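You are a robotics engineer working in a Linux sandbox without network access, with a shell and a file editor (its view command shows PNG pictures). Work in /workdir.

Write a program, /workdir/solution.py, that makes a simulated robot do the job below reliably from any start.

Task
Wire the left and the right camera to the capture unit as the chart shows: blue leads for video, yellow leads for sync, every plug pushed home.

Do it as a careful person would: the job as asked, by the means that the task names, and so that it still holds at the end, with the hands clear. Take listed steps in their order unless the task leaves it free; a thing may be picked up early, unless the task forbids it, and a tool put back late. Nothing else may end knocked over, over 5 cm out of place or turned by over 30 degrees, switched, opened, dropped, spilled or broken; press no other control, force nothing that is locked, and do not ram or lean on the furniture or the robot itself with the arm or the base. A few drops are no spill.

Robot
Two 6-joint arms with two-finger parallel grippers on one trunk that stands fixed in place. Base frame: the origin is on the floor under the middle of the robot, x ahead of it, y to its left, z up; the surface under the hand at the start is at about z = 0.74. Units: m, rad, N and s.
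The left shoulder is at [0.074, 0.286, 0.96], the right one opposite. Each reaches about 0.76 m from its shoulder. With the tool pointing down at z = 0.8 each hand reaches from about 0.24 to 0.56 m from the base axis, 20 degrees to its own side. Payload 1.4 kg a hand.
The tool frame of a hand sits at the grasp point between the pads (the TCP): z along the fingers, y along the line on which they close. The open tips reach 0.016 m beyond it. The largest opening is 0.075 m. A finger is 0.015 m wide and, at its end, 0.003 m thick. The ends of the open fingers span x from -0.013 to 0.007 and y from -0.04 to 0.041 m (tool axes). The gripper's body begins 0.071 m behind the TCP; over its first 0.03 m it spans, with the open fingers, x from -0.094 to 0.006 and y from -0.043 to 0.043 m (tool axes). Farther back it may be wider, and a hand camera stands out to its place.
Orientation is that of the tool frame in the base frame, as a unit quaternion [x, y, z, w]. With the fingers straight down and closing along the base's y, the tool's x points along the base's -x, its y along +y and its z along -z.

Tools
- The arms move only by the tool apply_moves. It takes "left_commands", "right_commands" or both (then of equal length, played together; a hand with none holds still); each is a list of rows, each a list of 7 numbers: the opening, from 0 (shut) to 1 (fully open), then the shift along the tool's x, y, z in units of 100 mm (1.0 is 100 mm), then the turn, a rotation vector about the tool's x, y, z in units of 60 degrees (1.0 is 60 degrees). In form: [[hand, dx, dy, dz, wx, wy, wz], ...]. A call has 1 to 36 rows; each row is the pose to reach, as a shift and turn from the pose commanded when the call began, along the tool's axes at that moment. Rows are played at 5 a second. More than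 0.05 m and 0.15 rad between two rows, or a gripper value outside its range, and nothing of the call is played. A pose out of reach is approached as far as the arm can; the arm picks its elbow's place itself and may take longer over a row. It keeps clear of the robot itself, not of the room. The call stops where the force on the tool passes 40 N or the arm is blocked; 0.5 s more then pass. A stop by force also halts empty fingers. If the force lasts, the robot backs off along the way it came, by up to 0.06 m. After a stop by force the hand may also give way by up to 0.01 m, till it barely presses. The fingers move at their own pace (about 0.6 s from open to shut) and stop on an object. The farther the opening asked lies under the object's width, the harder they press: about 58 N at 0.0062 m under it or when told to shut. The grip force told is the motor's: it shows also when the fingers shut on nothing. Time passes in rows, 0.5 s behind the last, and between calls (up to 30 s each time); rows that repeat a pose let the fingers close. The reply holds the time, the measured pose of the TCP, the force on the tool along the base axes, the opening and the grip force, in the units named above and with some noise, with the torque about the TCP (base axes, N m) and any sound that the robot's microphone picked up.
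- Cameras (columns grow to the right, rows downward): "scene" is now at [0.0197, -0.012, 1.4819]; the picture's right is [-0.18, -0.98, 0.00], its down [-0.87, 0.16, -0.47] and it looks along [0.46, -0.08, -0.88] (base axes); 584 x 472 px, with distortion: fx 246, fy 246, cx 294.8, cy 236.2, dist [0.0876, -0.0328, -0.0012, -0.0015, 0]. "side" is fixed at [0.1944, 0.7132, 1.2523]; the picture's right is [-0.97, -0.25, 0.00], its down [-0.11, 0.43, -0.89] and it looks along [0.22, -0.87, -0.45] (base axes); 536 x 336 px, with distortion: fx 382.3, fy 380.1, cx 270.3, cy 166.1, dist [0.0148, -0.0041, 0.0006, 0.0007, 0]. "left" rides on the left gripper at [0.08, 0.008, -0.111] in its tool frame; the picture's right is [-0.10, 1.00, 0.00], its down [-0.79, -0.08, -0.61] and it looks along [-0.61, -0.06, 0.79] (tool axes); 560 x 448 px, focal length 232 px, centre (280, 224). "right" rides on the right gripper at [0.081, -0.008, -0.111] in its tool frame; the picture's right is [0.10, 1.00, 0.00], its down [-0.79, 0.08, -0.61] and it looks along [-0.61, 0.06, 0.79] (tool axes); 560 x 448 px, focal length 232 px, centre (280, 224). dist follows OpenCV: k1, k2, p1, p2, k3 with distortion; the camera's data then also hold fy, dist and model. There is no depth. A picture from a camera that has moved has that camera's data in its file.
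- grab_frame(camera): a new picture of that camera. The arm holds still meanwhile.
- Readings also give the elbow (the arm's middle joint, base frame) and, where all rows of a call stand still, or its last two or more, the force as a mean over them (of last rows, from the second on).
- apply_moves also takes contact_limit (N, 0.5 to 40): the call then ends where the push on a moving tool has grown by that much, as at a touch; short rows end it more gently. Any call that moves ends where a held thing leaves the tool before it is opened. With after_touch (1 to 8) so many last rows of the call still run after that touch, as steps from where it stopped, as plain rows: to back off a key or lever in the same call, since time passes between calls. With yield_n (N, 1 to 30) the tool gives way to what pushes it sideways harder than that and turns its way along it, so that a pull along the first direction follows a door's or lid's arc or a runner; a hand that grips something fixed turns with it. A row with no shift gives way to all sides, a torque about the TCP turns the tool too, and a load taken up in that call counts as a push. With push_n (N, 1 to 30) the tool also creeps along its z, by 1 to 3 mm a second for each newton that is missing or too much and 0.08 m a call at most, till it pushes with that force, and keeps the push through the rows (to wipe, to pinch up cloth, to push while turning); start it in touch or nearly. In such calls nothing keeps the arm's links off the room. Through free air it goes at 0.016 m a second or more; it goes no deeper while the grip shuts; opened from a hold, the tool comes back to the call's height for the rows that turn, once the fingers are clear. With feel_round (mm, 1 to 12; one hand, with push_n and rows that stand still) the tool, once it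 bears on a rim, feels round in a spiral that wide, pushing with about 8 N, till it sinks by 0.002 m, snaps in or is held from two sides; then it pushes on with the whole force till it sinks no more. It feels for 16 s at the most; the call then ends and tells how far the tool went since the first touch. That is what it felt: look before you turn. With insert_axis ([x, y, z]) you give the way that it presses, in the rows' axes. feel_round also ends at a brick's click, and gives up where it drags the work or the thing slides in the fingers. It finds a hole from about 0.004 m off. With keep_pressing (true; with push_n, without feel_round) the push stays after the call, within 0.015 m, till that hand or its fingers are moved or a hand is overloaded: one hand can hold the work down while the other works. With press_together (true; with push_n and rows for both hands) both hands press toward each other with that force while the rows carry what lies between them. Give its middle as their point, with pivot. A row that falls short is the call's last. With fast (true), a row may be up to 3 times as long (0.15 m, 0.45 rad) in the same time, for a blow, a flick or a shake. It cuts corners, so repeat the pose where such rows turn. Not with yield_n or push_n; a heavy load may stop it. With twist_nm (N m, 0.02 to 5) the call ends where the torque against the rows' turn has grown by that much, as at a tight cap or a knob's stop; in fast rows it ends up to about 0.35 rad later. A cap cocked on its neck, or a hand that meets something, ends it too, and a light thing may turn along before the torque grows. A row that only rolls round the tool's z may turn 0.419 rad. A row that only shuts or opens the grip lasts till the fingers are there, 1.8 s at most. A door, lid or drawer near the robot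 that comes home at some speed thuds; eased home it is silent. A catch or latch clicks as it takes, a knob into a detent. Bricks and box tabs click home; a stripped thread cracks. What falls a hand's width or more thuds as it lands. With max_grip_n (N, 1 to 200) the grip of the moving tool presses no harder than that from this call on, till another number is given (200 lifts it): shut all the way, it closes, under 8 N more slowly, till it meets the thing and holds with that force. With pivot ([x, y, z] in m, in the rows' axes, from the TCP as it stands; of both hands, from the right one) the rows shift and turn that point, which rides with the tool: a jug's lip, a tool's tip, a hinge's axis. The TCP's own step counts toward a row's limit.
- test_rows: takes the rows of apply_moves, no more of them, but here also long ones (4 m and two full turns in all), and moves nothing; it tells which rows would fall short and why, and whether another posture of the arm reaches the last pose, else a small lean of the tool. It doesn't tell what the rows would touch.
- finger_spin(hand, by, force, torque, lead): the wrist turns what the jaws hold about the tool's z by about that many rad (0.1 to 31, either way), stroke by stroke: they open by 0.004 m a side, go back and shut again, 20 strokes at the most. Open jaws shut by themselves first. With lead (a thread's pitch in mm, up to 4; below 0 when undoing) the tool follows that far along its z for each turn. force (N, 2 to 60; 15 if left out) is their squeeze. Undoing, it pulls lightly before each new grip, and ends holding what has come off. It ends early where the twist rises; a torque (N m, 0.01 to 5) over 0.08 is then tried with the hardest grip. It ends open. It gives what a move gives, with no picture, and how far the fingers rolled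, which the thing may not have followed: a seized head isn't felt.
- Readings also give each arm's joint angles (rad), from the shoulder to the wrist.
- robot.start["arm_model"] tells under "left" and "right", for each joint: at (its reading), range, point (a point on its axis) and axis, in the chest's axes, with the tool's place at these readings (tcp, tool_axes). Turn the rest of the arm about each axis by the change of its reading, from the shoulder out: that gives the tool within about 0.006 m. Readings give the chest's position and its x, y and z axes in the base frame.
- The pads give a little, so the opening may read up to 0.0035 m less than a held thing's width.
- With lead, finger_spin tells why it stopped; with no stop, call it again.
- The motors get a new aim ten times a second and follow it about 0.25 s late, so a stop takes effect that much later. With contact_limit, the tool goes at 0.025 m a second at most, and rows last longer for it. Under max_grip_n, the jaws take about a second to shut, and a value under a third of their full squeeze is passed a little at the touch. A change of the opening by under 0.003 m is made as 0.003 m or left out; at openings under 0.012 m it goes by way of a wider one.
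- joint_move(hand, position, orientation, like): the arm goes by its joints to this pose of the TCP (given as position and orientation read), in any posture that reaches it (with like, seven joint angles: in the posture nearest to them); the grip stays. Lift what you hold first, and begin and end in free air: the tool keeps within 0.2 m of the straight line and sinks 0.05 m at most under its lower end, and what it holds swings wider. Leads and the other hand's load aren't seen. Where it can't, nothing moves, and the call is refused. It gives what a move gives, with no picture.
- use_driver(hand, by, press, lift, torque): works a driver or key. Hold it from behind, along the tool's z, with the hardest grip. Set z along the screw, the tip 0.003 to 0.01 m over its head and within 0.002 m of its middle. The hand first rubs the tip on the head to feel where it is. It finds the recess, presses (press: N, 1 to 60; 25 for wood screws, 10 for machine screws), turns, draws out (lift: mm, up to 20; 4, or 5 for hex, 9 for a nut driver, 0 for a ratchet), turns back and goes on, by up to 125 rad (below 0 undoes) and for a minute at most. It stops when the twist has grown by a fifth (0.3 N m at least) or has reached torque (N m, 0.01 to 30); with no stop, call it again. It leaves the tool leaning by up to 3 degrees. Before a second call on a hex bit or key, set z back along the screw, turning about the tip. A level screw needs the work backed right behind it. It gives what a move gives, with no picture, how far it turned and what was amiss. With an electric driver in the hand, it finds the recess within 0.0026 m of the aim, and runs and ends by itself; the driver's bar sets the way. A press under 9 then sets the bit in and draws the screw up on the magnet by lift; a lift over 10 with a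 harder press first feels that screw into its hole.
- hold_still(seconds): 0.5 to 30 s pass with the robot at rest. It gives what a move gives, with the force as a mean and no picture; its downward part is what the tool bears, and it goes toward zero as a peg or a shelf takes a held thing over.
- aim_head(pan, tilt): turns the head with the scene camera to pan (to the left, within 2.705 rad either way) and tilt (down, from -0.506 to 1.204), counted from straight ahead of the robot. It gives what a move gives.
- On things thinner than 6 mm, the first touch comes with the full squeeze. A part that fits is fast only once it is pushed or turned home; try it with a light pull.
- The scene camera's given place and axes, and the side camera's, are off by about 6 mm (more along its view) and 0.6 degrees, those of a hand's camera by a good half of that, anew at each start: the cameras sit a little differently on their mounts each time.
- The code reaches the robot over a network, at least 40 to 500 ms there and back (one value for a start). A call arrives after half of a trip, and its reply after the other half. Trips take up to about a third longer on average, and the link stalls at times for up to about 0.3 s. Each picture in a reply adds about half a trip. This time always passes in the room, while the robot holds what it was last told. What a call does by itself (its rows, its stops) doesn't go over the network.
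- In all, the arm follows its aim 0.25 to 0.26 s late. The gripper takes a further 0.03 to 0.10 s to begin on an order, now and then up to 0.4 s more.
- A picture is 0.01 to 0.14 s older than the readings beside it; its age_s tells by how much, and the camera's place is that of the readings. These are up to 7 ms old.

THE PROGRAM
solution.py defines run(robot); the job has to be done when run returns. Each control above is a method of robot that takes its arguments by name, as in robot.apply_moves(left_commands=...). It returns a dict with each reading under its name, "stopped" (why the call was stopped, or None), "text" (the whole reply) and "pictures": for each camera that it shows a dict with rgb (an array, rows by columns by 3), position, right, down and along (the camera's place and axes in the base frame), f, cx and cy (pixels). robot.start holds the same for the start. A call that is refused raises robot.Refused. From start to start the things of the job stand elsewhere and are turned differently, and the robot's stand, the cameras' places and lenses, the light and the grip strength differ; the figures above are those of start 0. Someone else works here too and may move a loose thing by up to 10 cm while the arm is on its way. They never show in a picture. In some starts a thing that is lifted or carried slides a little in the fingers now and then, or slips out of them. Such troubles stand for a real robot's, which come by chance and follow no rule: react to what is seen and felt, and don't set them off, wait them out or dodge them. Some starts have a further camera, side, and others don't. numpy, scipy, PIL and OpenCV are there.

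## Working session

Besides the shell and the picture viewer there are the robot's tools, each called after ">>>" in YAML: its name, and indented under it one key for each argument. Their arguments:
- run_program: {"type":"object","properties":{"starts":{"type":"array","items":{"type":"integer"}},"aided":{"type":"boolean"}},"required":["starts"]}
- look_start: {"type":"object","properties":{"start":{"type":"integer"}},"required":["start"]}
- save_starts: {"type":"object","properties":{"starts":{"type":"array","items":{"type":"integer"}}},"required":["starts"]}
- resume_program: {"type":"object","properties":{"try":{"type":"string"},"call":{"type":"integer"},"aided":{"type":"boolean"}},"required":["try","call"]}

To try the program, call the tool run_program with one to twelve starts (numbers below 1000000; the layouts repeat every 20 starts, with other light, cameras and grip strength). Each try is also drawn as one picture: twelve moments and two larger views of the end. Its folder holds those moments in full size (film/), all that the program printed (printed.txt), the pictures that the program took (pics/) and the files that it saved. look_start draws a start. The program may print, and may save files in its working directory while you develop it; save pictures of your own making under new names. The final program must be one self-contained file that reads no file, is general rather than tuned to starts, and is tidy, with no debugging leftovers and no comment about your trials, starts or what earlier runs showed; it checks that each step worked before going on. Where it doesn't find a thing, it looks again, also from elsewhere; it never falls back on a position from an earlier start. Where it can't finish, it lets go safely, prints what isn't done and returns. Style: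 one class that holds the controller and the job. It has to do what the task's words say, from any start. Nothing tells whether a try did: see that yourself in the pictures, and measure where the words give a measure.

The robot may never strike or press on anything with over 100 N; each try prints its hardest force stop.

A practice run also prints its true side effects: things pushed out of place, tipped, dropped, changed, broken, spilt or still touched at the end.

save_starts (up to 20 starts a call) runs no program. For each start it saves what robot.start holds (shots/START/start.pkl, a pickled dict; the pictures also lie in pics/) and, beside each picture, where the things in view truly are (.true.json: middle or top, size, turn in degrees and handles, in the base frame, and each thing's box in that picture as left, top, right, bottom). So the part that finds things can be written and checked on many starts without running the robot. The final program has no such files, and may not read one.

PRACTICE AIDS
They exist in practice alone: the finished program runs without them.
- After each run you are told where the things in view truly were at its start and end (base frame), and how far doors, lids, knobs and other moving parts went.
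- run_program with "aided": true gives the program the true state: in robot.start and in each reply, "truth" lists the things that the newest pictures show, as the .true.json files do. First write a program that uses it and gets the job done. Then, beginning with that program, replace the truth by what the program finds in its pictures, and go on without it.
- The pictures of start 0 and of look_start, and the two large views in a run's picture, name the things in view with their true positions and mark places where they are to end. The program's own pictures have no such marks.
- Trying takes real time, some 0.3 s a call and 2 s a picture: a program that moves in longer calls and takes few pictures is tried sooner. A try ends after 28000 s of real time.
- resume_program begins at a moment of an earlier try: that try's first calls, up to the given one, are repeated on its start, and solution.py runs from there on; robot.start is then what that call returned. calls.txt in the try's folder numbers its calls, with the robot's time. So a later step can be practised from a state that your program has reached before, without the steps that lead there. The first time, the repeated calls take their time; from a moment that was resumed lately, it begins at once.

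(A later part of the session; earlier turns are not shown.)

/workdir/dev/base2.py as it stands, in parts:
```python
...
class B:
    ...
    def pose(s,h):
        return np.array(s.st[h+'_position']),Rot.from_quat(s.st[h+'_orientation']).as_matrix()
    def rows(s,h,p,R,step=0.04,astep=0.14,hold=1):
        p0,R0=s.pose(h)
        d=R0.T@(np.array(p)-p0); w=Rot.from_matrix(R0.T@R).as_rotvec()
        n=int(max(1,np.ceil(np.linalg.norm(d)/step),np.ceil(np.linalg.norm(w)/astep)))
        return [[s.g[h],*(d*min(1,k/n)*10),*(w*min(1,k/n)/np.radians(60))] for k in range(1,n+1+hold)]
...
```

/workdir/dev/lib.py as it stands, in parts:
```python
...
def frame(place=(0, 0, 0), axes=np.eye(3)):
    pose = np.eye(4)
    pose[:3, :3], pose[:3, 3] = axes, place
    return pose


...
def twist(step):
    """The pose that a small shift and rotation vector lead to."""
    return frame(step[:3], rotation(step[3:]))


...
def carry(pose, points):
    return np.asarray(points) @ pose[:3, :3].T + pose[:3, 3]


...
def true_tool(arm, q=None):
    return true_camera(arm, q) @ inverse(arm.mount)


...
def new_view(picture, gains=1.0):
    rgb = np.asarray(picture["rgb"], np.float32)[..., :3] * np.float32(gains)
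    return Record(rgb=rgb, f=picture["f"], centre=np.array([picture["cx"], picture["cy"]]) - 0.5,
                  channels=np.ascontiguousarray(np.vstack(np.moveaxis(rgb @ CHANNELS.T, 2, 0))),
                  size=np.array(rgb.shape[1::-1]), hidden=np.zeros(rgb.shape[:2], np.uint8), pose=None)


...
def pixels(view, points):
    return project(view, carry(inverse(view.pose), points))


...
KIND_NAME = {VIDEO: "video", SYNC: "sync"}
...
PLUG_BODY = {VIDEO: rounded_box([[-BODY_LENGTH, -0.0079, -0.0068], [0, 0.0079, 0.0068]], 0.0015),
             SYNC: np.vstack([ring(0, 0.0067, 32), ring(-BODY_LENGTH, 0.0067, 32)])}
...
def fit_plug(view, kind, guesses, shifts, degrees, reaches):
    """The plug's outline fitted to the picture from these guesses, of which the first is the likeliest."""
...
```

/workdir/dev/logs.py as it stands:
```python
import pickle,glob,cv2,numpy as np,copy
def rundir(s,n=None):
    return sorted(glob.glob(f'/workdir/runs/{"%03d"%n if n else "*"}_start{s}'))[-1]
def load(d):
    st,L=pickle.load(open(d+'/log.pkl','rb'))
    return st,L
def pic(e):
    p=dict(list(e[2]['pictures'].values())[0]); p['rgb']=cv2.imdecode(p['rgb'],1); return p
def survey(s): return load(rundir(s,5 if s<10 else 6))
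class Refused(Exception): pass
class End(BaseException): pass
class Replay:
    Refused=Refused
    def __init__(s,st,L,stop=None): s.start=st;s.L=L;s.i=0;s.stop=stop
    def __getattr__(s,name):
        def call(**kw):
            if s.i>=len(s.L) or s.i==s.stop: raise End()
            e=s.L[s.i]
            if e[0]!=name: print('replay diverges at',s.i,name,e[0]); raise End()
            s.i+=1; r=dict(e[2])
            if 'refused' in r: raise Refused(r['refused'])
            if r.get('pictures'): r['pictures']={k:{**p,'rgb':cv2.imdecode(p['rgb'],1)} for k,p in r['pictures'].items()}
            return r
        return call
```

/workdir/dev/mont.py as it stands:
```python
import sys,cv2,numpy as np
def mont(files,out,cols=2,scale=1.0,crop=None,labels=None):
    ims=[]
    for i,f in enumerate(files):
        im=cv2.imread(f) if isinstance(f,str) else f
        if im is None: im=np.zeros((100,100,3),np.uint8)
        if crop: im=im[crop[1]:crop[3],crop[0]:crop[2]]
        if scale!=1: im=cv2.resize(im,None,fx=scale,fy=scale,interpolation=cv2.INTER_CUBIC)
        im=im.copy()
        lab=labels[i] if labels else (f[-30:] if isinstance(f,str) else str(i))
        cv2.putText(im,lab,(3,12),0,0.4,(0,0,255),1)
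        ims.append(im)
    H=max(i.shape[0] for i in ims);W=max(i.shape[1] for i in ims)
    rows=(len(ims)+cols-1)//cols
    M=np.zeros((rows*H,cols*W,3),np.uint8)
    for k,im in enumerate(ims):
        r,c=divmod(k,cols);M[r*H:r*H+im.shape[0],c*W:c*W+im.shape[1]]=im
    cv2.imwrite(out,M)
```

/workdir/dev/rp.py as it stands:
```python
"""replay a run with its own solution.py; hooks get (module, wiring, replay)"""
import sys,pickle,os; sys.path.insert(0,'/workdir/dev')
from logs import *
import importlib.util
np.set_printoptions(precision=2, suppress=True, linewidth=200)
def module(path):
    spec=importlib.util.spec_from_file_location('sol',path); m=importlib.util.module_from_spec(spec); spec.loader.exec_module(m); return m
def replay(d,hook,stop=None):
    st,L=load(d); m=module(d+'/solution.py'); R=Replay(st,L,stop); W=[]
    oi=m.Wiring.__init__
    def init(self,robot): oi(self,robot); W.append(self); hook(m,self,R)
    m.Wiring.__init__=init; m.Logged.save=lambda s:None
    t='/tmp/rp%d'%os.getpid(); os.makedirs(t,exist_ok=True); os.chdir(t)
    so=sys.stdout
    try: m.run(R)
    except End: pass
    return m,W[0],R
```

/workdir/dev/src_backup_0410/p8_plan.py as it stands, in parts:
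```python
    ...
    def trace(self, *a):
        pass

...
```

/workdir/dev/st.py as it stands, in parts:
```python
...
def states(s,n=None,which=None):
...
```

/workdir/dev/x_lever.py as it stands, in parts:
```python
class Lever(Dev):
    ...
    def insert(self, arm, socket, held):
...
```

```bash
cd /workdir; cat dev/maps.py dev/pics.py dev/fits.py dev/show.py
```

```text
import sys,glob; sys.path.insert(0,'/workdir/dev')
from mont import mont
from logs import rundir
d=rundir(int(sys.argv[1]),int(sys.argv[2])); f=sorted(glob.glob(d+'/map*.png'))
a,b=(int(sys.argv[3]),int(sys.argv[4])) if len(sys.argv)>3 else (0,99)
mont(f[a:b],'/workdir/view/a.png',3,1.0,labels=[x[-9:-4] for x in f[a:b]])
import sys; sys.path.insert(0,'/workdir/dev')
from logs import *; from mont import mont
ims=[];labs=[]
for a in sys.argv[1:]:
    n,s,cs=a.split(':'); st,L=load(rundir(int(s),int(n)))
    for c in cs.split(','):
        i=int(c)-1
        while L[i][0]!='grab_frame': i-=1
        ims.append(pic(L[i])['rgb'][...,::-1]); labs.append(f'{n} s{s} c{i+1}')
        r=L[i][2]; p=np.array(r[L[i][1]['camera']+'_position']) if L[i][1]['camera']+'_position' in r else np.array(pic(L[i])['position'])
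        T=[t for t in r.get('truth',[]) if 'plug' in t['name']]
        if T:
            t=min(T,key=lambda t:np.linalg.norm(p-t['centre'])); print(labs[-1],p,t['name'],t['centre'],t['yaw'],t['tilt'],t.get('foot_top_z'))
mont(ims,'/workdir/view/a.png',3,1.0,labels=labs)
"""overlay plug fits: fits.py RUN:START:call,call ... ; red guess, green best fit, white truth"""
from rp import *
from mont import mont
import cv2
ims=[];labs=[];dump=[]
for a in sys.argv[1:]:
    n,s,cs=a.split(':'); cs=[int(c) for c in cs.split(',')]; got={}
    def hook(m,w,R):
        o=m.fit_plug
        def fp(view,kind,guess,*r):
            f=o(view,kind,guess,*r)
            if R.i in cs: got.setdefault(R.i,[]).append((view,kind,guess,f,r))
            return f
        m.fit_plug=fp
        # skip the slow tracer: reuse saved leads
        S=pickle.load(open(R.d+'/states.pkl','rb')); it=iter([e['leads'] for e in S for _ in (0,1)])
        m.find_leads=lambda views,tint,kind,seated:[L for L in next(it) if L.kind==kind]
    import rp
    d=rundir(int(s),int(n)); Replay.d=d
    m,w,R=replay(d,hook,max(cs)+1)
    for c,F in got.items():
        view,kind,guess,_,r=F[0]; f=max((x[3] for x in F),key=lambda f:f.hits*f.share)
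        dump.append((a.rsplit(":",1)[0],c,view,kind,guess,r))
        ctr=m.pixels(view,m.carry(guess,[-0.014,0,0])); x0,y0=np.clip(ctr-70,0,view.size-140).astype(int)
        im=cv2.resize(np.clip(view.rgb,0,255).astype(np.uint8)[y0:y0+140,x0:x0+140,::-1],None,fx=4,fy=4,interpolation=cv2.INTER_CUBIC)
        for P,col in ((guess,(0,0,255)),(f.pose,(0,255,0))):
            uv=(m.pixels(view,m.carry(P,m.PLUG_BODY[kind]))-[x0,y0]+0.5)*4
            cv2.polylines(im,[cv2.convexHull(uv.astype(np.int32))],True,col,1)
        cnt,_=cv2.findContours(cv2.resize(view.hidden[y0:y0+140,x0:x0+140],None,fx=4,fy=4,interpolation=0),1,1); cv2.drawContours(im,cnt,-1,(255,255,255),1)
        ims.append(im); labs.append(f'{n} s{s} c{c} {f.hits} {f.share:.2f}')
mont(ims,'/workdir/view/a.png',3,1.0,labels=labs); pickle.dump(dump,open('/tmp/fits.pkl','wb'))
import sys; sys.path.insert(0,'/workdir/dev')
from logs import *
np.set_printoptions(precision=3, suppress=True, linewidth=200)
d=rundir(int(sys.argv[1]), int(sys.argv[4]) if len(sys.argv)>4 else None); st,L=load(d)
for i in range(int(sys.argv[2]),int(sys.argv[3])):
    n,kw,r=L[i]
    if 'refused' in r: print(i,n,'REFUSED',r['refused']); continue
    if n=='grab_frame': print(i,n,kw); continue
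    h='left' if ('left_commands' in kw or kw.get('hand')=='left') else 'right'
    print(i,n,h,len(kw.get(h+'_commands',[])),'t',r['time'],'q',np.array(r[h+'_joint angles']),'p',np.array(r[h+'_position']),'F',r[h+'_contact_force'],'stop',r['stopped'])
    extra=[l for l in r['text'].split('\n') if not l.startswith(('left_','right_','time','chest','head'))]
    print('    ',' '.join(extra)[:400])
```

```bash
cd /workdir; python dev/pics.py 24:6:289,313,330,395,419,487
```

```text
24 s6 c289 [ 0.3619 -0.0488  0.8276] video plug [0.472, -0.034, 0.795] -90.0 91 [0.787, 0.802]
24 s6 c313 [ 0.3845 -0.0458  0.8258] video plug [0.472, -0.034, 0.795] -90.0 91 [0.787, 0.802]
24 s6 c330 [0.3638 0.2375 0.8205] video plug [0.472, 0.198, 0.8] -90.0 91 [0.792, 0.807]
24 s6 c395 [0.3633 0.201  0.8725] video plug [0.472, 0.198, 0.8] -90.0 91 [0.792, 0.807]
24 s6 c419 [ 0.4057 -0.0422  0.8256] video plug [0.472, -0.034, 0.795] -90.0 91 [0.787, 0.802]
24 s6 c487 [ 0.3639 -0.0704  0.8231] sync plug [0.473, -0.086, 0.795] -90.0 90 [0.787, 0.802]
```

View /workdir/view/a.png

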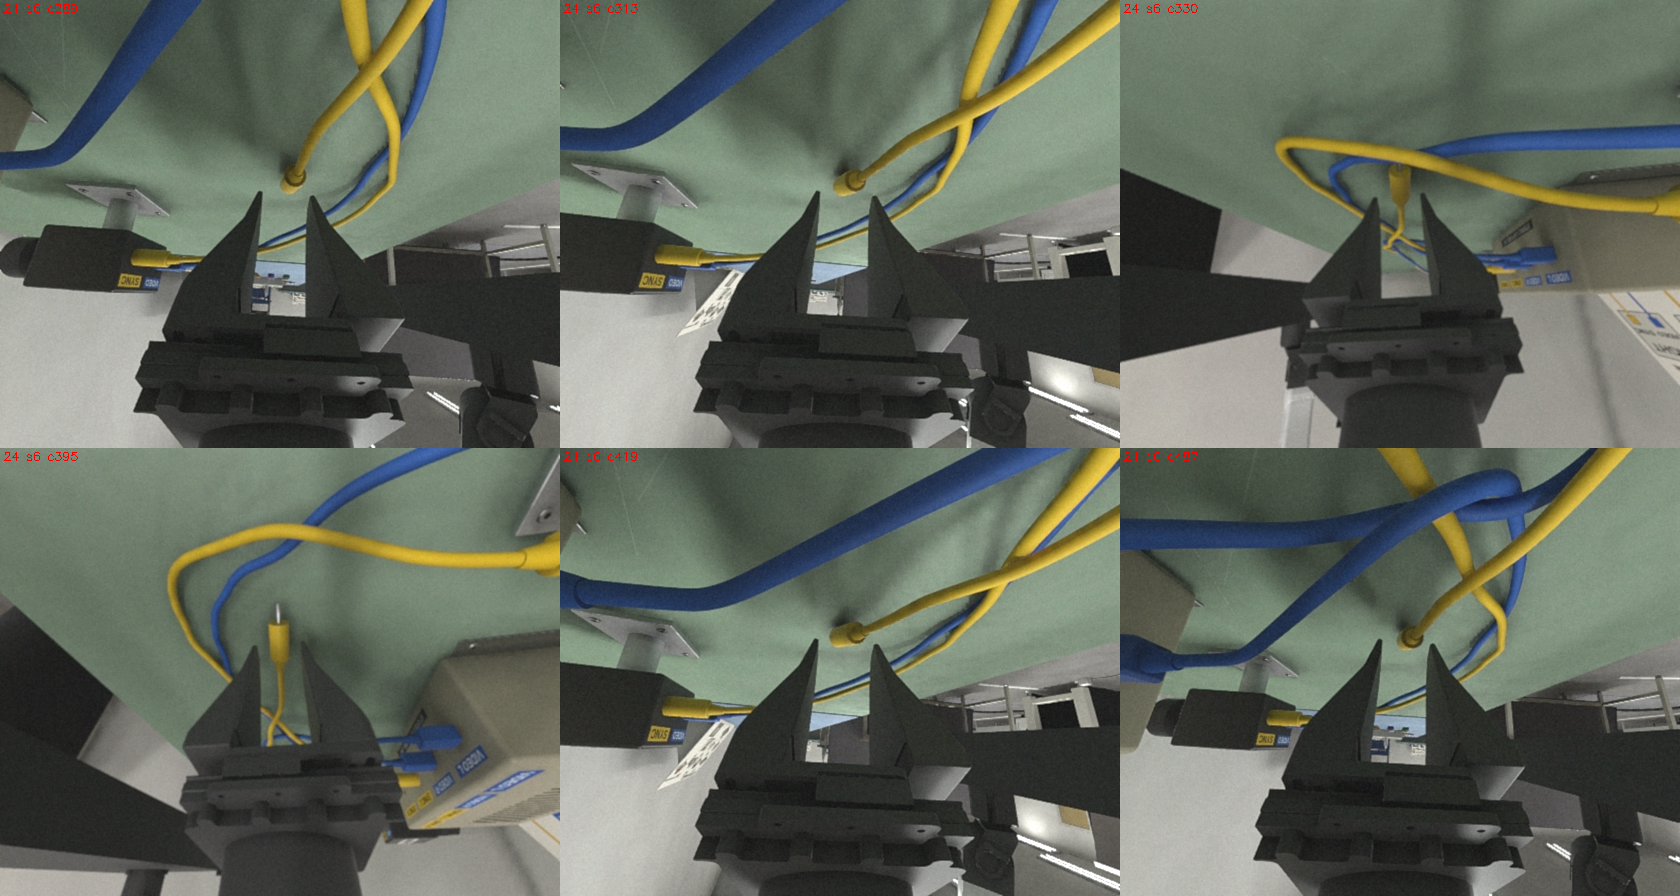

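```bash
cd /workdir/dev; cat > tr.py <<'EOF'
import sys; sys.path.insert(0,'/workdir/dev')
from logs import *
n,s,cs=sys.argv[1].split(':'); st,L=load(rundir(int(s),int(n)))
for c in cs.split(','):
    i=int(c)-1
    while L[i][0]!='grab_frame': i-=1
    r=L[i][2]; P=pic(L[i]); p=np.array(P['position'])+0.13*np.array(P['along'])
    T=sorted([t for t in r.get('truth',[]) if 'plug' in t['name']],key=lambda t:np.linalg.norm(p-t['centre']))
    print(c,[(t['name'][:5],t['centre'],t['yaw'],t['tilt'],t.get('foot_top_z')) for t in T[:int(sys.argv[2]) if len(sys.argv)>2 else 1]])
EOF
python tr.py 24:6:289,294,313,395,419,425,430,487,493,512,521,609,614,619; cd ..; sed -n '/^284 PLUG/,/^295/p;/^414 PLUG/,/^431/p;/^482 PLUG/,/^494/p;/^507 PLUG/,/^522/p;/^605 PLUG/,/^638/p' runs/024_start6/trace.txt | cut -c1-170
```

```text
289 [('sync ', [0.358, 0.099, 0.75], 1.0, 74, [0.734, 0.766])]
294 [('sync ', [0.417, -0.141, 0.802], -83.0, 75, [0.787, 0.818])]
313 [('sync ', [0.357, 0.1, 0.75], -3.0, 73, [0.735, 0.766])]
395 [('sync ', [0.357, 0.1, 0.75], -3.0, 73, [0.735, 0.766])]
419 [('sync ', [0.37, 0.101, 0.75], -9.0, 73, [0.735, 0.765])]
425 [('sync ', [0.415, -0.141, 0.802], -89.0, 77, [0.789, 0.815])]
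430 [('sync ', [0.451, -0.138, 0.802], -91.0, 66, [0.785, 0.819])]
487 [('sync ', [0.362, 0.076, 0.751], -3.0, 70, [0.734, 0.768])]
493 [('sync ', [0.417, -0.141, 0.802], -84.0, 67, [0.784, 0.82])]
512 [('sync ', [0.36, 0.079, 0.75], -8.0, 71, [0.734, 0.767])]
521 [('sync ', [0.42, -0.139, 0.804], -78.0, 70, [0.786, 0.821])]
609 [('sync ', [0.382, 0.096, 0.75], -20.0, 74, [0.734, 0.766])]
614 [('sync ', [0.417, -0.141, 0.803], -83.0, 73, [0.786, 0.819])]
619 [('sync ', [0.447, -0.136, 0.795], -90.0, 89, [0.786, 0.805])]
284 PLUG IN -0.65 ('unit', 'right', 1) right (0, 35, 0) 0.0284 [368. 102. 747.] 90.0
289 hover 30 0.5455 [  7.1   3.    0.1   0.6  -1.9 -70.8]
290 touch 0.003 [ 1.6 -2.8  1.8 -2.9  4.3  0.5] [-1.  -2.3  7.9]
291 down 25 0.4902 [ -1.8   0.5   0.6  -5.3  17.8 -18. ] [ 2.6 -2.1  1.8]
292 shut 0.0125
294 held 33 0.4459 [  -1.    -0.5   -3.3    3.  -121.1   47.4] [  -3.1   -0.5    2.4   -7.5 -558.4   47.5] [0.]
295 SETBACK the plug has slid in the fingers
414 PLUG IN 0.92 ('unit', 'right', 1) right (20, 35, 0) 0.0332 [381.5 103.9 747. ] 84.0
419 hover 33 0.5077 [   6.8    3.5    1.2    3.    65.3 -312.6]
420 touch 0.003 [  2.6  -4.1   0.6  -8.4  12.5 -11.1] [ 0.4 -3.  10.8]
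422 down 28 0.5 [ -4.5  -2.2  -0.2  -1.2  -7.6 -24.4] [ 1.  -3.3  0.6]
423 shut 0.0125
425 held 32 0.5517 [   0.2    0.4   -0.6    1.9 -216.    29.3] [   0.5    0.4   -4.5    2.6 -168.6   29.3] [1.6]
426 feel 0.008 [2.1] [-6.3 -1.6 -0.2]
427 face [0.3]
430 held 25 0.4098 [  0.    0.1   0.6   0.7  -4.9 -13.3] [   0.1    0.4   -3.8    4.5 -173.4   16. ] [0.9]
431 SETBACK the plug has slid in the fingers
482 PLUG IN 0.09 ('unit', 'right', 1) right (0, 35, 0) 0.0284 [374.  80. 747.] 90.0
487 hover 33 0.5789 [   5.3    2.5    0.7    3.7  -10.6 -173.1]
488 touch 0.003 [ 2.2 -3.7  1.8 -6.7  8.9 -8.5] [-1.2 -2.8  9.3]
490 down 32 0.6154 [  0.6   0.1   1.    2.3 -26.2  15.9] [-1.5 -2.   1.8]
491 shut 0.0129
493 held 33 0.5323 [   0.     0.1   -2.3    3.1 -241.8   23.5] [   1.7    0.1   -1.3    2.6 -286.4   23.6] [0.]
494 SETBACK the plug has slid in the fingers
507 PLUG IN 0.53 ('unit', 'right', 1) right (10, 35, 0) 0.0308 [371.5  83.9 747. ] 84.0
512 hover 31 0.5167 [   4.9    0.9    0.2   -1.3   68.5 -264.8]
513 touch 0.003 [ 2.8 -1.7  1.8 -3.5 10.2 -8.9] [ 0.3 -3.4 11.5]
515 down 21 0.4118 [ -4.5   0.3   0.7  -3.  -57.6 -21.8] [ 6.9 -2.4  1.8]
517 touch 0.003 [ 0.2  0.8 -0.2 -3.2  4.9 -1.4] [ 0.2 -0.5  6.8]
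518 down 27 0.4909 [ -0.8   3.    0.8  -2.9 -37.3 107.6] [-4.8  4.3 -0.2]
519 shut 0.0129
521 held 16 0.3478 [-0.1  0.  -2.3 -0.4 83.3  3.1] [ 4.5  0.  -1.4 -0.5 52.9  3.1] [13.4]
522 SETBACK the plug has slid in the fingers
605 PLUG IN 0.75 ('unit', 'right', 1) right (0, 35, 0) 0.0284 [396.3 101.3 747. ] 72.0
609 hover 29 0.5179 [   3.3    3.3   -0.3    1.2   15.6 -127.1]
610 touch 0.003 [ 1.4 -2.1  1.4  0.7  1.8 -0.8] [-0.4 -2.9  6.2]
611 down 27 0.5094 [ -0.4   1.3   0.1   2.2 -21.4 151.9] [2.3 0.8 1.4]
612 shut 0.0129
614 held 23 0.697 [ 0.3  0.7 -3.2  0.3 80.3 16.5] [ -2.8   0.7  -1.5   1.9 274.3  16.4] [9.]
615 feel 0.008 [-1.4] [-2.1  1.2  2.7]
616 face [-2.1]
619 held 18 0.5455 [  0.   -0.1   1.2  -0.3 -21.4  -4. ] [ -0.5   0.8  -1.1   1.3 252.9  12.5] [11.2]
620 stroke [0.  0.5] [ 1.3 -0.2 -0.1 -5.5 -1.  -0.3]
621 push 8 [  1.8  -0.4  -0.2 -14.9   7.5   4. ] False
624 held 21 0.6176 [ 0.  -0.3 -0.  -0.1 -2.1  4.7] [ -0.5   0.5  -1.1   1.8 250.7  17.1] [11.1]
625 stroke [0.  0.5] [ 2.2  0.6  0.7 -2.3 -4.7  8.6]
626 push 8 [ 7.9  0.5  1.1  0.9 -4.6  4.8] False
627 push 20 [13.9  0.5  0.5 -0.3 -6.1  9.4] True
638 SURVEY 25 0 c18 by25 SS | 0 c23 by25 SS | 1 c14 by124 SS | 1 c23 by124 SS [-0.  -0.1 -0.2  0.1 -0.3 -0.1 -0.5 -0.1]
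```

```bash
cd /workdir; python dev/pics.py 24:6:294,425,430,493,521,614 >/dev/null
```

```text
(no output)
```

View /workdir/view/a.png

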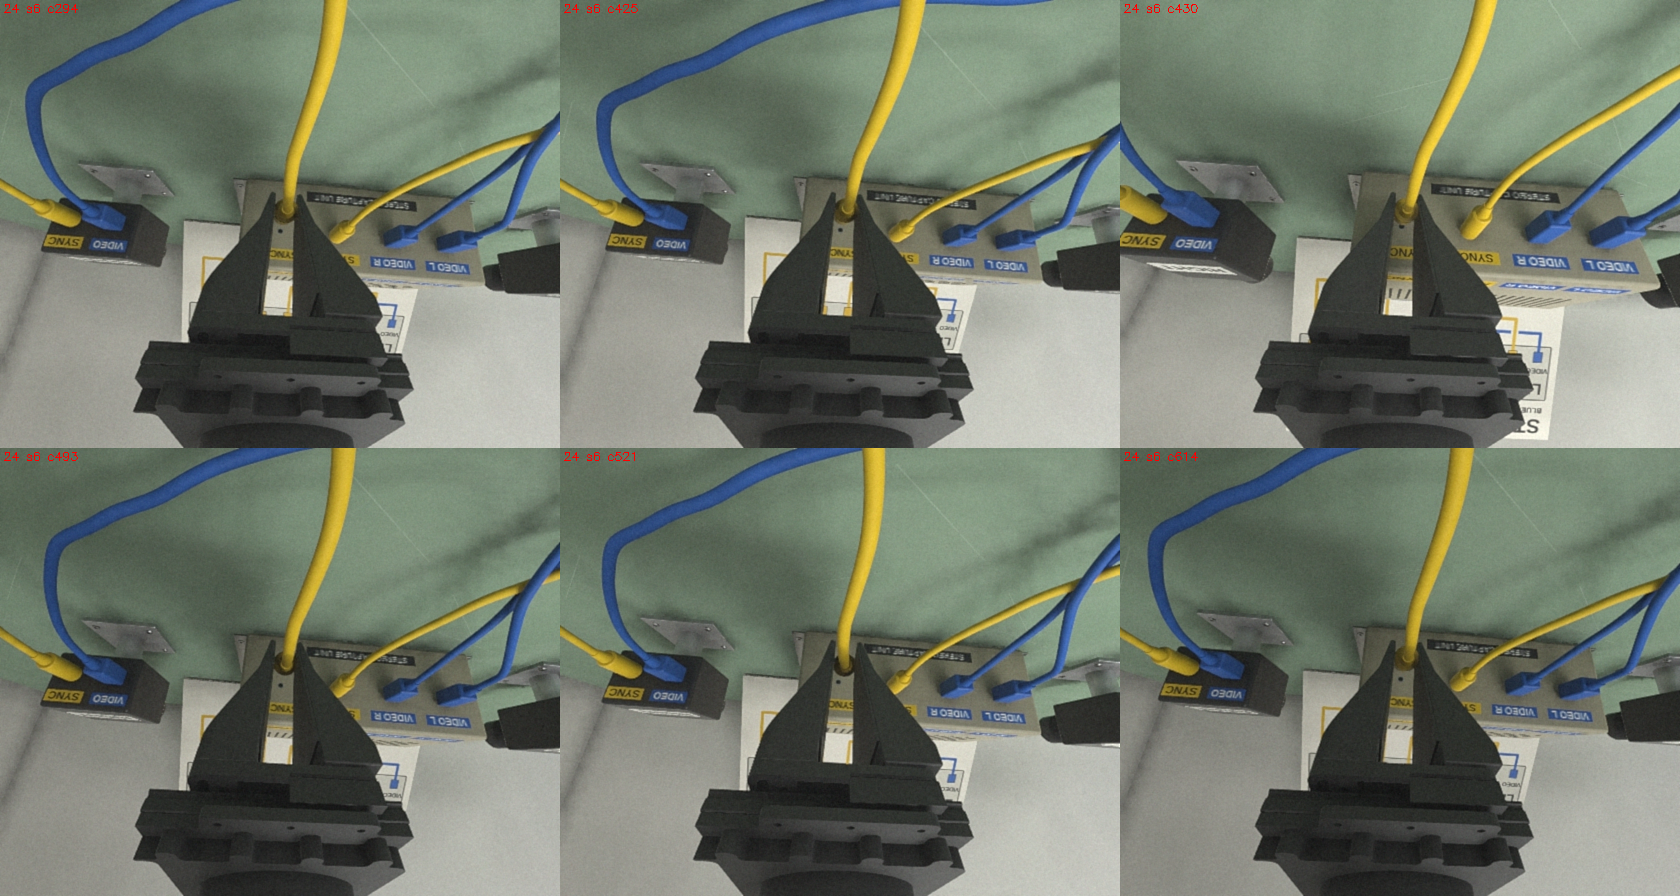

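```bash
cd /workdir/dev; cat > t25.py <<'EOF'
import sys, glob, re
from logs import *
def near(L, c, kind):
    i = c - 1
    while L[i][0] != 'grab_frame': i -= 1
    r = L[i][2]; P = pic(L[i]); p = np.array(P['position']) + 0.135 * (0.9*np.array(P['along']) - 0.1*np.array(P['down']))
    T = sorted([t for t in r.get('truth', []) if kind + ' plug' in t['name']], key=lambda t: np.linalg.norm(p - t['centre']))
    return T[0] if T else None
for d in sorted(glob.glob('/workdir/runs/%s_start*' % sys.argv[1])):
    st, L = load(d); rows = []; cur = None
    for l in open(d + '/trace.txt'):
        w = l.split(); c = int(w[0])
        if w[1] in ('PLUG', 'SHIFT'):
            kind = 'video' if ', 0) ' in l.split("'")[4][:5] else 'sync'
            cur = dict(c=c, what=w[1], kind=kind, txt='', bad=False); rows.append(cur)
        elif w[1] in ('hover', 'held') and cur:
            t = near(L, c, cur['kind'])
            if t is None: continue
            est = ''
            if w[1] == 'held': est = ' e%+.0f' % np.degrees(float(l.split('[')[2].split(']')[0].split()[4]) / 1000)
            cur['txt'] += ' | %d %s %s/%.2f t%d%s' % (c, w[1], w[2], float(w[3]), 90 - t['tilt'], est)
            cur['bad'] |= w[1] == 'hover' and abs(90 - t['tilt']) > 5
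        elif w[1] == 'SETBACK' and cur:
            cur['txt'] += ' !! ' + ' '.join(w[2:]); cur['bad'] = True
    print(d[-11:], len(rows))
    if d.endswith('024_start6'): continue
    for r in rows:
        if r['bad']: print('  ', r['what'], r['kind'], r['txt'][:330])
EOF
python t25.py 024; python t25.py 015
```

```text
024_start10 10
024_start11 14
   SHIFT video  | 65 hover 61/0.97 t0 !! the fingers did not close on the plug as they should
   SHIFT video  | 119 hover 59/0.97 t0 !! the fingers did not close on the plug as they should
   SHIFT sync  | 251 hover 32/0.67 t8
   PLUG sync  | 272 hover 36/0.72 t9 | 283 held 27/0.68 t1 e+9 | 288 held 24/0.60 t1 e+9 | 293 held 29/0.72 t1 e+8
024_start12 15
   PLUG video  | 84 hover 60/0.98 t0 | 89 held 41/0.65 t0 e-6 !! the plug has slid in the fingers
   PLUG sync  | 247 hover 30/0.59 t15 | 258 held 28/0.55 t-1 e-5 | 263 held 24/0.75 t19 e+14 | 268 held 22/0.65 t0 e+15 | 272 held 29/0.52 t0 e-10 !! the plug has slid in the fingers
   PLUG sync  | 290 hover 32/0.70 t14 | 298 held 31/0.53 t0 e-14 !! the plug has slid in the fingers
   PLUG sync  | 316 hover 39/0.85 t10 | 322 held 33/0.82 t0 e+9 | 327 held 33/0.82 t1 e+8
024_start14 9
   PLUG video  | 178 hover 61/1.00 t0 | 184 held 60/0.86 t-25 e-25 !! the plug has slid in the fingers
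024_start15 11
   PLUG video  | 59 hover 60/0.98 t0 | 65 held 49/0.82 t-2 e-1 | 70 held 39/0.65 t0 e-1 | 75 held 42/0.69 t0 e-2 | 79 held 45/0.75 t1 e-0 | 84 held 38/0.61 t-1 e-2 | 89 held 41/0.68 t1 e-1 | 94 held 41/0.68 t0 e-1 | 98 held 47/0.78 t1 e-1 | 103 held 49/0.80 t0 e-1 | 108 held 50/0.81 t0 e-2 | 113 held 42/0.68 t1 e-2 !! the plug does not go int
024_start16 12
   SHIFT sync  | 197 hover 31/1.00 t0 !! a sync plug is not between the fingers
   PLUG video  | 266 hover 63/0.98 t0 | 276 held 41/0.68 t-2 e+1 | 281 held 52/0.74 t-2 e-11 | 305 held 45/0.63 t9 e-18 !! the plug has slid in the fingers
024_start18 9
/024_start4 18
   PLUG sync  | 112 hover 53/1.00 t0 | 124 held 22/0.51 t-1 e+39 !! the plug has slid in the fingers
   PLUG sync  | 339 hover 30/0.55 t13 | 347 held 17/0.35 t12 e+1 !! the plug has slid in the fingers
   PLUG sync  | 365 hover 39/0.83 t13 | 370 held 24/0.51 t1 e+2 | 375 held 27/0.53 t10 e-1 | 380 held 26/0.51 t13 e-1 | 384 held 27/0.53 t14 e-2 | 389 held 26/0.49 t14 e-3 | 394 held 28/0.54 t15 e-2 | 399 held 24/0.47 t14 e-1 | 403 held 30/0.58 t13 e-2 | 408 held 28/0.54 t14 e-3 | 413 held 30/0.58 t15 e-3 | 418 held 27/0.51 t15 e-3 !! the pl
   SHIFT sync  | 438 hover 44/0.70 t13
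   PLUG sync  | 460 hover 31/0.56 t13 | 468 held 21/0.70 t13 e+14 | 473 held 15/0.60 t0 e+17 !! the plug has slid in the fingers
   PLUG sync  | 491 hover 31/0.54 t14 | 496 held 28/0.60 t6 e+6 | 502 held 26/0.72 t8 e+12 | 507 held 23/0.77 t3 e+23 !! the plug has slid in the fingers
   SHIFT sync  | 525 hover 30/0.58 t15
   PLUG sync  | 546 hover 32/0.62 t14 | 551 held 24/0.71 t7 e+14 | 556 held 27/0.82 t-1 e+14
/024_start6 25
/024_start7 10
/024_start9 13
/015_start0 12
   PLUG video  | 206 hover 44/0.69 t0 | 211 held 0/41.00 t-1 e-6 | 216 held 0/46.00 t6 e-13 !! the plug has slid in the fingers
015_start13 12
015_start17 9
015_start19 17
   PLUG video  | 110 hover 43/0.72 t2 !! the fingers did not close on the plug as they should
   PLUG video  | 133 hover 47/0.75 t2 !! the fingers did not close on the plug as they should
   PLUG video  | 156 hover 40/0.66 t1 !! the fingers did not close on the plug as they should
   SHIFT video  | 329 hover 36/0.71 t0 !! a video plug is not between the fingers
   PLUG sync  | 426 hover 48/0.98 t7 | 431 held 0/35.00 t1 e+3 | 436 held 0/31.00 t1 e+3
/015_start2 13
   PLUG video  | 118 hover 59/1.00 t0 !! the left arm was stopped
   PLUG video  | 139 hover 61/1.00 t0 | 144 held 3/39.00 t-30 e-2 | 150 held 0/35.00 t-27 e+2 | 155 held 1/60.00 t-31 e-19 !! the plug has slid in the fingers
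   SHIFT video  | 286 hover 60/1.00 t0 !! a video plug is not between the fingers
/015_start3 13
   SHIFT sync  | 203 hover 47/0.98 t0 !! the fingers did not close on the plug as they should
   SHIFT video  | 316 hover 40/0.63 t0 !! a video plug is not between the fingers
   PLUG video  | 359 hover 47/0.84 t10 | 364 held 0/48.00 t1 e+10 | 369 held 0/46.00 t-1 e+10
```

```bash
cd /workdir/dev; cat rp.py logs.py; cp lib.py lib024.py
```

```text
"""replay a run with its own solution.py; hooks get (module, wiring, replay)"""
import sys,pickle,os; sys.path.insert(0,'/workdir/dev')
from logs import *
import importlib.util
np.set_printoptions(precision=2, suppress=True, linewidth=200)
def module(path):
    spec=importlib.util.spec_from_file_location('sol',path); m=importlib.util.module_from_spec(spec); spec.loader.exec_module(m); return m
def replay(d,hook,stop=None):
    st,L=load(d); m=module(d+'/solution.py'); R=Replay(st,L,stop); W=[]
    oi=m.Wiring.__init__
    def init(self,robot): oi(self,robot); W.append(self); hook(m,self,R)
    m.Wiring.__init__=init; m.Logged.save=lambda s:None
    t='/tmp/rp%d'%os.getpid(); os.makedirs(t,exist_ok=True); os.chdir(t)
    so=sys.stdout
    try: m.run(R)
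    except End: pass
    return m,W[0],R
import pickle,glob,cv2,numpy as np,copy
def rundir(s,n=None):
    return sorted(glob.glob(f'/workdir/runs/{"%03d"%n if n else "*"}_start{s}'))[-1]
def load(d):
    st,L=pickle.load(open(d+'/log.pkl','rb'))
    return st,L
def pic(e):
    p=dict(list(e[2]['pictures'].values())[0]); p['rgb']=cv2.imdecode(p['rgb'],1); return p
def survey(s): return load(rundir(s,5 if s<10 else 6))
class Refused(Exception): pass
class End(BaseException): pass
class Replay:
    Refused=Refused
    def __init__(s,st,L,stop=None): s.start=st;s.L=L;s.i=0;s.stop=stop
    def __getattr__(s,name):
        def call(**kw):
            if s.i>=len(s.L) or s.i==s.stop: raise End()
            e=s.L[s.i]
            if e[0]!=name: print('replay diverges at',s.i,name,e[0]); raise End()
            s.i+=1; r=dict(e[2])
            if 'refused' in r: raise Refused(r['refused'])
            if r.get('pictures'): r['pictures']={k:{**p,'rgb':cv2.imdecode(p['rgb'],1)} for k,p in r['pictures'].items()}
            return r
        return call
```

```bash
cd /workdir/dev; cat > dumpfits.py <<'EOF'
"""dumpfits.py RUN starts -> /workdir/dev/fitcases/RUN_START.pkl"""
from rp import *
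os.makedirs('/workdir/dev/fitcases', exist_ok=True)
n = int(sys.argv[1])
for s in map(int, sys.argv[2].split(',')):
    d = rundir(s, n); out = []
    def hook(m, w, R):
        S = pickle.load(open(d + '/states.pkl', 'rb')); it = iter([e['leads'] for e in S for _ in (0, 1)])
        m.find_leads = lambda views, tint, kind, seated: [L for L in next(it) if L.kind == kind]
        def truth(kind, place):
            r = R.L[R.i - 1][2]
            T = [t for t in r.get('truth', []) if m.KIND_NAME[kind] + ' plug' in t['name']]
            return min(T, key=lambda t: np.linalg.norm(place - t['centre'])) if T else None
        def pack(view):
            return dict(rgb=cv2.imencode('.png', np.asarray(pic(R.L[R.i - 1])['rgb']))[1], f=view.f, centre=view.centre, pose=view.pose.copy(), hidden=np.packbits(view.hidden > 0), gains=w.grip.arm.gains)
        o = m.fit_lying_plug
        def flp(view, kind, plug, doubt, *a):
            f = o(view, kind, plug, doubt, *a)
            out.append(dict(what='hover' if doubt > 0.004 else 'down', s=s, c=R.i, view=pack(view), kind=kind, plug=plug.copy(), args=(doubt, *a), truth=truth(kind, plug[:3, 3]), fit=f.pose.copy(), hits=f.hits, share=f.share, style=w.grip.style, direct=w.grip.direct, tool=m.true_tool(w.grip.arm)))
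            return f
        m.fit_lying_plug = flp
        o2 = m.fit_plug
        def fp(view, kind, guesses, shifts, degrees, reaches):
            f = o2(view, kind, guesses, shifts, degrees, reaches)
            if len(guesses) == 15:
                out.append(dict(what='held', s=s, c=R.i, view=pack(view), kind=kind, plug=guesses[0].copy(), args=(shifts, degrees, reaches), truth=truth(kind, guesses[0][:3, 3]), fit=f.pose.copy(), hits=f.hits, share=f.share, tool=m.true_tool(w.grip.arm)))
            return f
        m.fit_plug = fp
    m, w, R = replay(d, hook)
    pickle.dump(out, open('/workdir/dev/fitcases/%03d_%02d.pkl' % (n, s), 'wb')); print(s, len(out), R.i, len(R.L))
EOF
(OMP_NUM_THREADS=1 timeout 560 python dumpfits.py 24 4,7,9,11,14,18 | grep -v Setback &  OMP_NUM_THREADS=1 timeout 560 python dumpfits.py 24 6,10,12,15,16 | grep -v Setback; wait)
```

```text
seated 8 surveys 26
6 66 640 640
seated 8 surveys 11
10 33 305 305
seated 8 surveys 16
12 58 450 450
seated 8 surveys 12
15 56 421 421
seated 8 surveys 13
16 42 382 382
seated 8 surveys 19
4 72 572 572
seated 8 surveys 11
7 39 337 337
seated 8 surveys 14
9 52 408 408
seated 8 surveys 15
11 48 417 417
seated 8 surveys 10
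14 39 320 320
seated 8 surveys 10
18 32 280 280
```

```bash
cd /workdir/dev; cat > fc.py <<'EOF'
import pickle, glob
from lib import *
np.set_printoptions(precision=2, suppress=True, linewidth=220)
def cases(pat='*'):
    return [c for f in sorted(glob.glob('/workdir/dev/fitcases/%s.pkl' % pat)) for c in pickle.load(open(f, 'rb'))]
def mkview(c):
    v = c['view']; view = new_view(dict(rgb=cv2.imdecode(v['rgb'], 1), f=v['f'], cx=v['centre'][0] + .5, cy=v['centre'][1] + .5), v['gains'])
    view.pose = v['pose']; view.hidden = np.unpackbits(v['hidden'])[:view.hidden.size].reshape(view.hidden.shape).astype(np.uint8)
    return view
def pitch(P): return np.degrees(-np.arcsin(P[2, 0]))
def overlay(c, view, poses, half=35, k=6):
    ctr = pixels(view, carry(poses[0], [-0.014, 0, 0])); x0, y0 = np.clip(ctr - half, 0, view.size - 2 * half).astype(int)
    im = cv2.resize(np.clip(view.rgb * 1.3, 0, 255).astype(np.uint8)[y0:y0 + 2 * half, x0:x0 + 2 * half, ::-1], None, fx=k, fy=k, interpolation=cv2.INTER_CUBIC)
    for P, col in zip(poses, ((0, 0, 255), (0, 255, 0), (255, 255, 255))):
        uv = (pixels(view, carry(P, PLUG_BODY[c['kind']])) - [x0, y0] + 0.5) * k
        cv2.polylines(im, [cv2.convexHull(uv.astype(np.int32))], True, col, 1)
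    return im
EOF
cat > t26.py <<'EOF'
from fc import *
for c in cases():
    if c['what'] == 'held' or c['truth'] is None: continue
    t = 90 - c['truth']['tilt']
    if abs(t) < 4 and c['share'] > 0.75: continue
    view = mkview(c); doubt, reaches = c['args']; plug = c['plug']
    places = [plug @ frame([x, y, 0]) for x, y in product((0, -1.5 * doubt, 1.5 * doubt), (0, -1.2 * doubt, 1.2 * doubt))]
    out = ''
    for p in (0, 0.15, 0.3):
        f = fit_plug(view, c['kind'], [P @ twist([0, 0, 0, 0, p, 0]) for P in places], [doubt, doubt, 0.0005 + 0.1 * doubt], [2, 2, 1000 * doubt + 1], reaches)
        out += ' | %2d %.2f p%3.0f' % (f.hits, f.share, pitch(f.pose))
    print(c['s'], c['c'], c['what'], c['kind'], c['style'], 'true', t, out)
EOF
python t26.py
```

```text
4 339 hover 1 (0, 35, 0) true 13  | 30 0.55 p -1 | 40 1.00 p 13 | 35 1.00 p 16
4 341 down 1 (0, 35, 0) true 13  | 31 0.65 p  2 | 35 0.95 p 11 | 26 1.00 p 16
4 344 down 1 (0, 35, 0) true 13  | 25 0.53 p  1 | 25 0.74 p  8 | 22 0.88 p 16
4 365 hover 1 (0, 35, 0) true 13  | 39 0.83 p 11 | 45 1.00 p 14 | 43 1.00 p 15
4 367 down 1 (0, 35, 0) true 13  | 29 0.88 p 12 | 22 0.88 p 15 | 19 0.53 p 29
4 438 hover 1 (0, 10, 0) true 13  | 44 0.70 p  3 | 57 0.97 p 13 | 57 1.00 p 17
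4 441 down 1 (0, 10, 0) true 13  | 50 0.81 p 11 | 59 0.97 p 15 | 61 1.00 p 17
4 460 hover 1 (0, 35, 0) true 13  | 31 0.56 p -1 | 35 0.90 p 12 | 33 0.94 p 16
4 462 down 1 (0, 35, 0) true 13  | 30 0.67 p  0 | 33 0.92 p 11 | 29 1.00 p 15
4 465 down 1 (0, 35, 0) true 13  | 29 0.59 p  0 | 29 0.83 p 10 | 24 0.73 p 15
4 491 hover 1 (0, 35, 0) true 14  | 31 0.54 p -0 | 44 1.00 p 15 | 39 1.00 p 17
4 493 down 1 (0, 35, 0) true 14  | 29 0.76 p  8 | 33 0.92 p 11 | 32 0.97 p 13
4 525 hover 1 (0, 35, 0) true 15  | 30 0.58 p -1 | 35 0.92 p 14 | 35 1.00 p 16
4 527 down 1 (0, 35, 0) true 15  | 30 0.67 p -0 | 33 0.92 p 12 | 25 0.89 p 16
4 546 hover 1 (0, 35, 0) true 14  | 32 0.62 p -0 | 39 0.95 p 13 | 37 1.00 p 16
4 548 down 1 (0, 35, 0) true 14  | 31 0.79 p  7 | 37 1.00 p 11 | 31 1.00 p 13
6 120 down 0 (0, 35, 0) true 2  | 39 0.68 p  3 | 36 0.65 p  6 | 24 0.56 p 17
6 289 hover 1 (0, 35, 0) true 16  | 30 0.55 p -0 | 30 0.64 p 10 | 37 0.95 p 18
6 291 down 1 (0, 35, 0) true 16  | 25 0.49 p  1 | 31 0.94 p 13 | 30 1.00 p 15
6 313 hover 1 (10, 35, 0) true 17  | 29 0.46 p  3 | 44 0.98 p 18 | 43 1.00 p 19
6 330 hover 1 (180, 35, 0) true 17  | 24 0.92 p  4 | 32 1.00 p 10 | 37 0.97 p 17
6 346 hover 1 (-10, 35, 0) true 17  | 26 0.46 p -1 | 31 0.82 p 14 | 33 0.97 p 18
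6 362 hover 1 (0, 35, 0) true 17  | 25 0.45 p -0 | 38 0.93 p 15 | 38 1.00 p 18
6 379 hover 1 (0, 35, 0) true 17  | 27 0.48 p  0 | 36 0.88 p 16 | 38 0.97 p 17
6 395 hover 1 (180, 10, 0) true 17  | 41 1.00 p  2 | 46 1.00 p  9 | 48 1.00 p 17
6 398 down 1 (180, 10, 0) true 17  | 45 0.96 p  4 | 52 1.00 p 11 | 55 0.96 p 18
6 419 hover 1 (20, 35, 0) true 17  | 33 0.51 p  4 | 48 0.98 p 18 | 49 1.00 p 19
6 422 down 1 (20, 35, 0) true 17  | 28 0.50 p  3 | 34 0.97 p 16 | 34 1.00 p 17
6 464 hover 1 (0, 10, 0) true 17  | 33 0.51 p  2 | 41 0.73 p 13 | 54 0.98 p 20
6 466 down 1 (0, 10, 0) true 17  | 45 0.79 p 11 | 54 1.00 p 16 | 51 0.98 p 18
6 487 hover 1 (0, 35, 0) true 20  | 33 0.58 p -1 | 32 0.63 p  7 | 34 0.94 p 20
6 490 down 1 (0, 35, 0) true 20  | 32 0.62 p -2 | 29 0.60 p  4 | 21 0.78 p 15
6 512 hover 1 (10, 35, 0) true 19  | 31 0.52 p  4 | 38 0.86 p 19 | 42 0.98 p 21
6 515 down 1 (10, 35, 0) true 19  | 21 0.41 p  1 | 30 0.97 p 17 | 26 1.00 p 17
6 518 down 1 (10, 35, 0) true 19  | 27 0.49 p -1 | 22 0.51 p  6 | 22 0.85 p 16
6 539 hover 1 (0, 35, 0) true 18  | 28 0.49 p -1 | 35 0.90 p 18 | 37 1.00 p 20
6 554 hover 1 (-10, 35, 0) true 18  | 31 0.54 p -0 | 33 0.89 p 15 | 33 0.97 p 18
6 556 down 1 (-10, 35, 0) true 18  | 20 0.37 p -1 | 27 0.96 p 17 | 27 0.96 p 17
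6 572 hover 1 (180, 35, 0) true 18  | 21 0.75 p  4 | 28 0.80 p 10 | 35 0.85 p 17
6 609 hover 1 (0, 35, 0) true 16  | 29 0.52 p  1 | 42 1.00 p 16 | 40 1.00 p 18
6 611 down 1 (0, 35, 0) true 16  | 27 0.51 p -0 | 31 0.89 p 13 | 28 0.93 p 15
7 146 down 0 (0, 35, 0) true 0  | 27 0.69 p  2 | 27 0.69 p  5 | 22 0.61 p 17
7 165 hover 0 (0, 35, 0) true 0  | 46 0.72 p  2 | 47 0.76 p  4 | 33 0.63 p 15
7 167 down 0 (0, 35, 0) true 0  | 39 0.66 p  5 | 37 0.65 p  8 | 25 0.54 p 17
7 251 hover 0 (0, 35, 0) true 0  | 46 0.74 p -4 | 47 0.81 p  6 | 48 0.89 p 11
9 60 down 0 (0, 35, 0) true 0  | 39 0.67 p -0 | 34 0.67 p  7 | 25 0.64 p 18
9 92 down 1 (0, 35, 0) true 0  | 23 0.47 p  0 | 17 0.39 p  6 |  9 0.33 p 19
9 95 down 1 (0, 35, 0) true 0  | 22 0.51 p  2 | 21 0.53 p  7 | 17 0.49 p 13
9 236 down 0 (0, 35, 0) true 0  | 42 0.70 p  1 | 42 0.74 p  6 | 38 0.75 p 14
9 335 down 1 (0, 35, 0) true -4  | 26 0.87 p  0 | 18 0.67 p  6 |  9 0.82 p 18
9 354 hover 1 (0, 35, 0) true 0  | 32 0.64 p  0 | 26 0.63 p  9 | 28 0.72 p 16
11 164 down 0 (0, 35, 0) true 0  | 43 0.72 p  1 | 36 0.64 p  7 | 27 0.69 p 18
11 251 hover 1 (0, 35, 0) true 8  | 32 0.67 p  1 | 35 0.95 p 11 | 34 0.97 p 15
11 253 down 1 (0, 35, 0) true 4  | 25 0.81 p  4 | 23 0.88 p 12 | 18 0.95 p 16
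11 272 hover 1 (0, 35, 0) true 9  | 36 0.72 p  2 | 42 0.98 p 11 | 39 0.95 p 14
11 274 down 1 (0, 35, 0) true 9  | 37 0.95 p  6 | 37 1.00 p  9 | 18 0.82 p 17
11 277 down 1 (0, 35, 0) true 9  | 40 0.98 p  8 | 36 0.92 p 10 | 18 0.75 p 19
11 280 down 1 (0, 35, 0) true 9  | 40 1.00 p  8 | 38 1.00 p 10 | 18 0.75 p 18
11 314 down 0 (0, 35, 10) true 0  | 30 0.70 p  1 | 28 0.70 p  4 | 22 0.65 p 18
11 335 down 0 (0, 35, 0) true 0  | 48 0.73 p -1 | 43 0.70 p  4 | 30 0.65 p 15
12 65 down 0 (0, 35, 0) true 3  | 26 0.72 p  6 | 26 0.79 p 16 | 24 0.73 p 21
12 247 hover 1 (0, 35, 0) true 15  | 30 0.59 p  1 | 41 0.98 p 14 | 40 1.00 p 16
12 249 down 1 (0, 35, 0) true 15  | 27 0.61 p  3 | 30 1.00 p 15 | 28 1.00 p 16
12 252 down 1 (0, 35, 0) true 15  | 33 0.97 p 14 | 32 1.00 p 15 | 14 0.58 p 17
12 255 down 1 (0, 35, 0) true 15  | 30 1.00 p 15 | 27 1.00 p 16 | 20 0.61 p 26
12 290 hover 1 (10, 35, 0) true 14  | 32 0.70 p  8 | 44 1.00 p 13 | 43 1.00 p 15
12 292 down 1 (10, 35, 0) true 14  | 40 1.00 p 14 | 38 0.97 p 14 | 22 0.50 p 23
12 295 down 1 (10, 35, 0) true 14  | 39 1.00 p 14 | 34 0.97 p 15 | 21 0.75 p 19
12 316 hover 1 (-10, 35, 0) true 10  | 39 0.85 p  7 | 45 1.00 p 10 | 44 1.00 p 12
12 319 down 1 (-10, 35, 0) true 10  | 38 0.93 p 10 | 36 0.92 p 11 | 13 0.57 p 19
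12 348 down 0 (0, 10, 0) true 0  | 54 0.74 p  1 | 52 0.73 p  8 | 44 0.66 p 17
12 367 hover 0 (0, 35, 0) true 0  | 41 0.68 p -1 | 38 0.66 p  6 | 32 0.65 p 14
12 370 down 0 (0, 35, 0) true 0  | 39 0.64 p -3 | 36 0.64 p  4 | 34 0.72 p 11
12 403 down 0 (180, 35, 10) true 0  | 20 0.71 p -1 | 18 0.64 p  3 | 15 0.39 p 14
15 139 down 1 (0, 10, 0) true 4  | 39 0.95 p  1 | 39 0.97 p  8 | 34 0.89 p 14
15 274 down 0 (0, 35, 0) true 0  | 42 0.69 p -3 | 34 0.60 p  2 | 28 0.78 p 15
16 87 hover 0 (0, 35, 0) true 0  | 43 0.67 p  2 | 48 0.74 p  5 | 38 0.78 p 15
16 89 down 0 (0, 35, 0) true 0  | 40 0.67 p  2 | 38 0.75 p  7 | 29 0.57 p 17
16 237 hover 1 (0, 35, 0) true 4  | 49 1.00 p  5 | 47 1.00 p  8 | 40 0.95 p 12
16 239 down 1 (0, 35, 0) true 4  | 41 1.00 p  5 | 37 0.95 p  8 | 21 0.78 p 19
18 89 hover 1 (0, 35, 0) true 0  | 35 0.66 p  1 | 35 0.66 p  7 | 33 0.79 p 15
18 91 down 1 (0, 35, 0) true 0  | 32 0.63 p  1 | 28 0.60 p  6 | 20 0.51 p 14
```

```bash
cd /workdir/dev; cat > t27.py <<'EOF'
from fc import *
from mont import mont
import sys
want = [tuple(map(int, a.split(':'))) for a in sys.argv[1:]]
ims, labs = [], []
for c in cases():
    if (c['s'], c['c']) in want:
        view = mkview(c); ims.append(overlay(c, view, [c['plug'], c['fit']])); labs.append('%d:%d %s %d %.2f' % (c['s'], c['c'], c['what'], c['hits'], c['share']))
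        print(labs[-1], c['truth']['centre'], c['truth']['tilt'], carry(c['fit'], [-0.0125, 0, 0]) * 1000)
mont(ims, '/workdir/view/a.png', 4, 1.0, labels=labs)
EOF
python t27.py 4:124 12:89 16:276 16:281 16:305 15:65 15:70 15:79 15:103 9:92 7:251 16:87; cd ..; sed -n '/^55 PLUG/,/SETBACK/p' runs/024_start15/trace.txt | cut -c1-150
```

```text
4:124 held 22 0.51 [0.422, -0.268, 0.801] 91 [ 421.54 -268.83  801.39]
7:251 hover 46 0.74 [0.265, 0.182, 0.747] 90 [246.81 201.72 746.7 ]
9:92 down 23 0.47 [0.381, -0.305, 0.747] 90 [ 382.98 -303.07  746.89]
12:89 held 41 0.65 [0.422, 0.019, 0.804] 90 [424.52  14.56 807.12]
15:65 held 49 0.82 [0.464, -0.331, 0.808] 92 [ 494.12 -336.74  808.01]
15:70 held 39 0.65 [0.498, -0.322, 0.8] 90 [ 526.33 -328.55  800.14]
15:79 held 45 0.75 [0.476, -0.321, 0.81] 89 [ 505.34 -328.34  809.11]
15:103 held 49 0.80 [0.497, -0.32, 0.8] 90 [ 525.83 -327.01  799.52]
16:87 hover 43 0.67 [0.405, 0.28, 0.747] 90 [394.14 285.16 748.08]
16:276 held 41 0.68 [0.469, -0.282, 0.811] 92 [ 447.21 -280.27  811.34]
16:281 held 52 0.74 [0.498, -0.282, 0.801] 92 [ 475.24 -280.62  800.29]
16:305 held 45 0.63 [0.498, -0.281, 0.803] 81 [ 474.87 -279.52  800.92]
```

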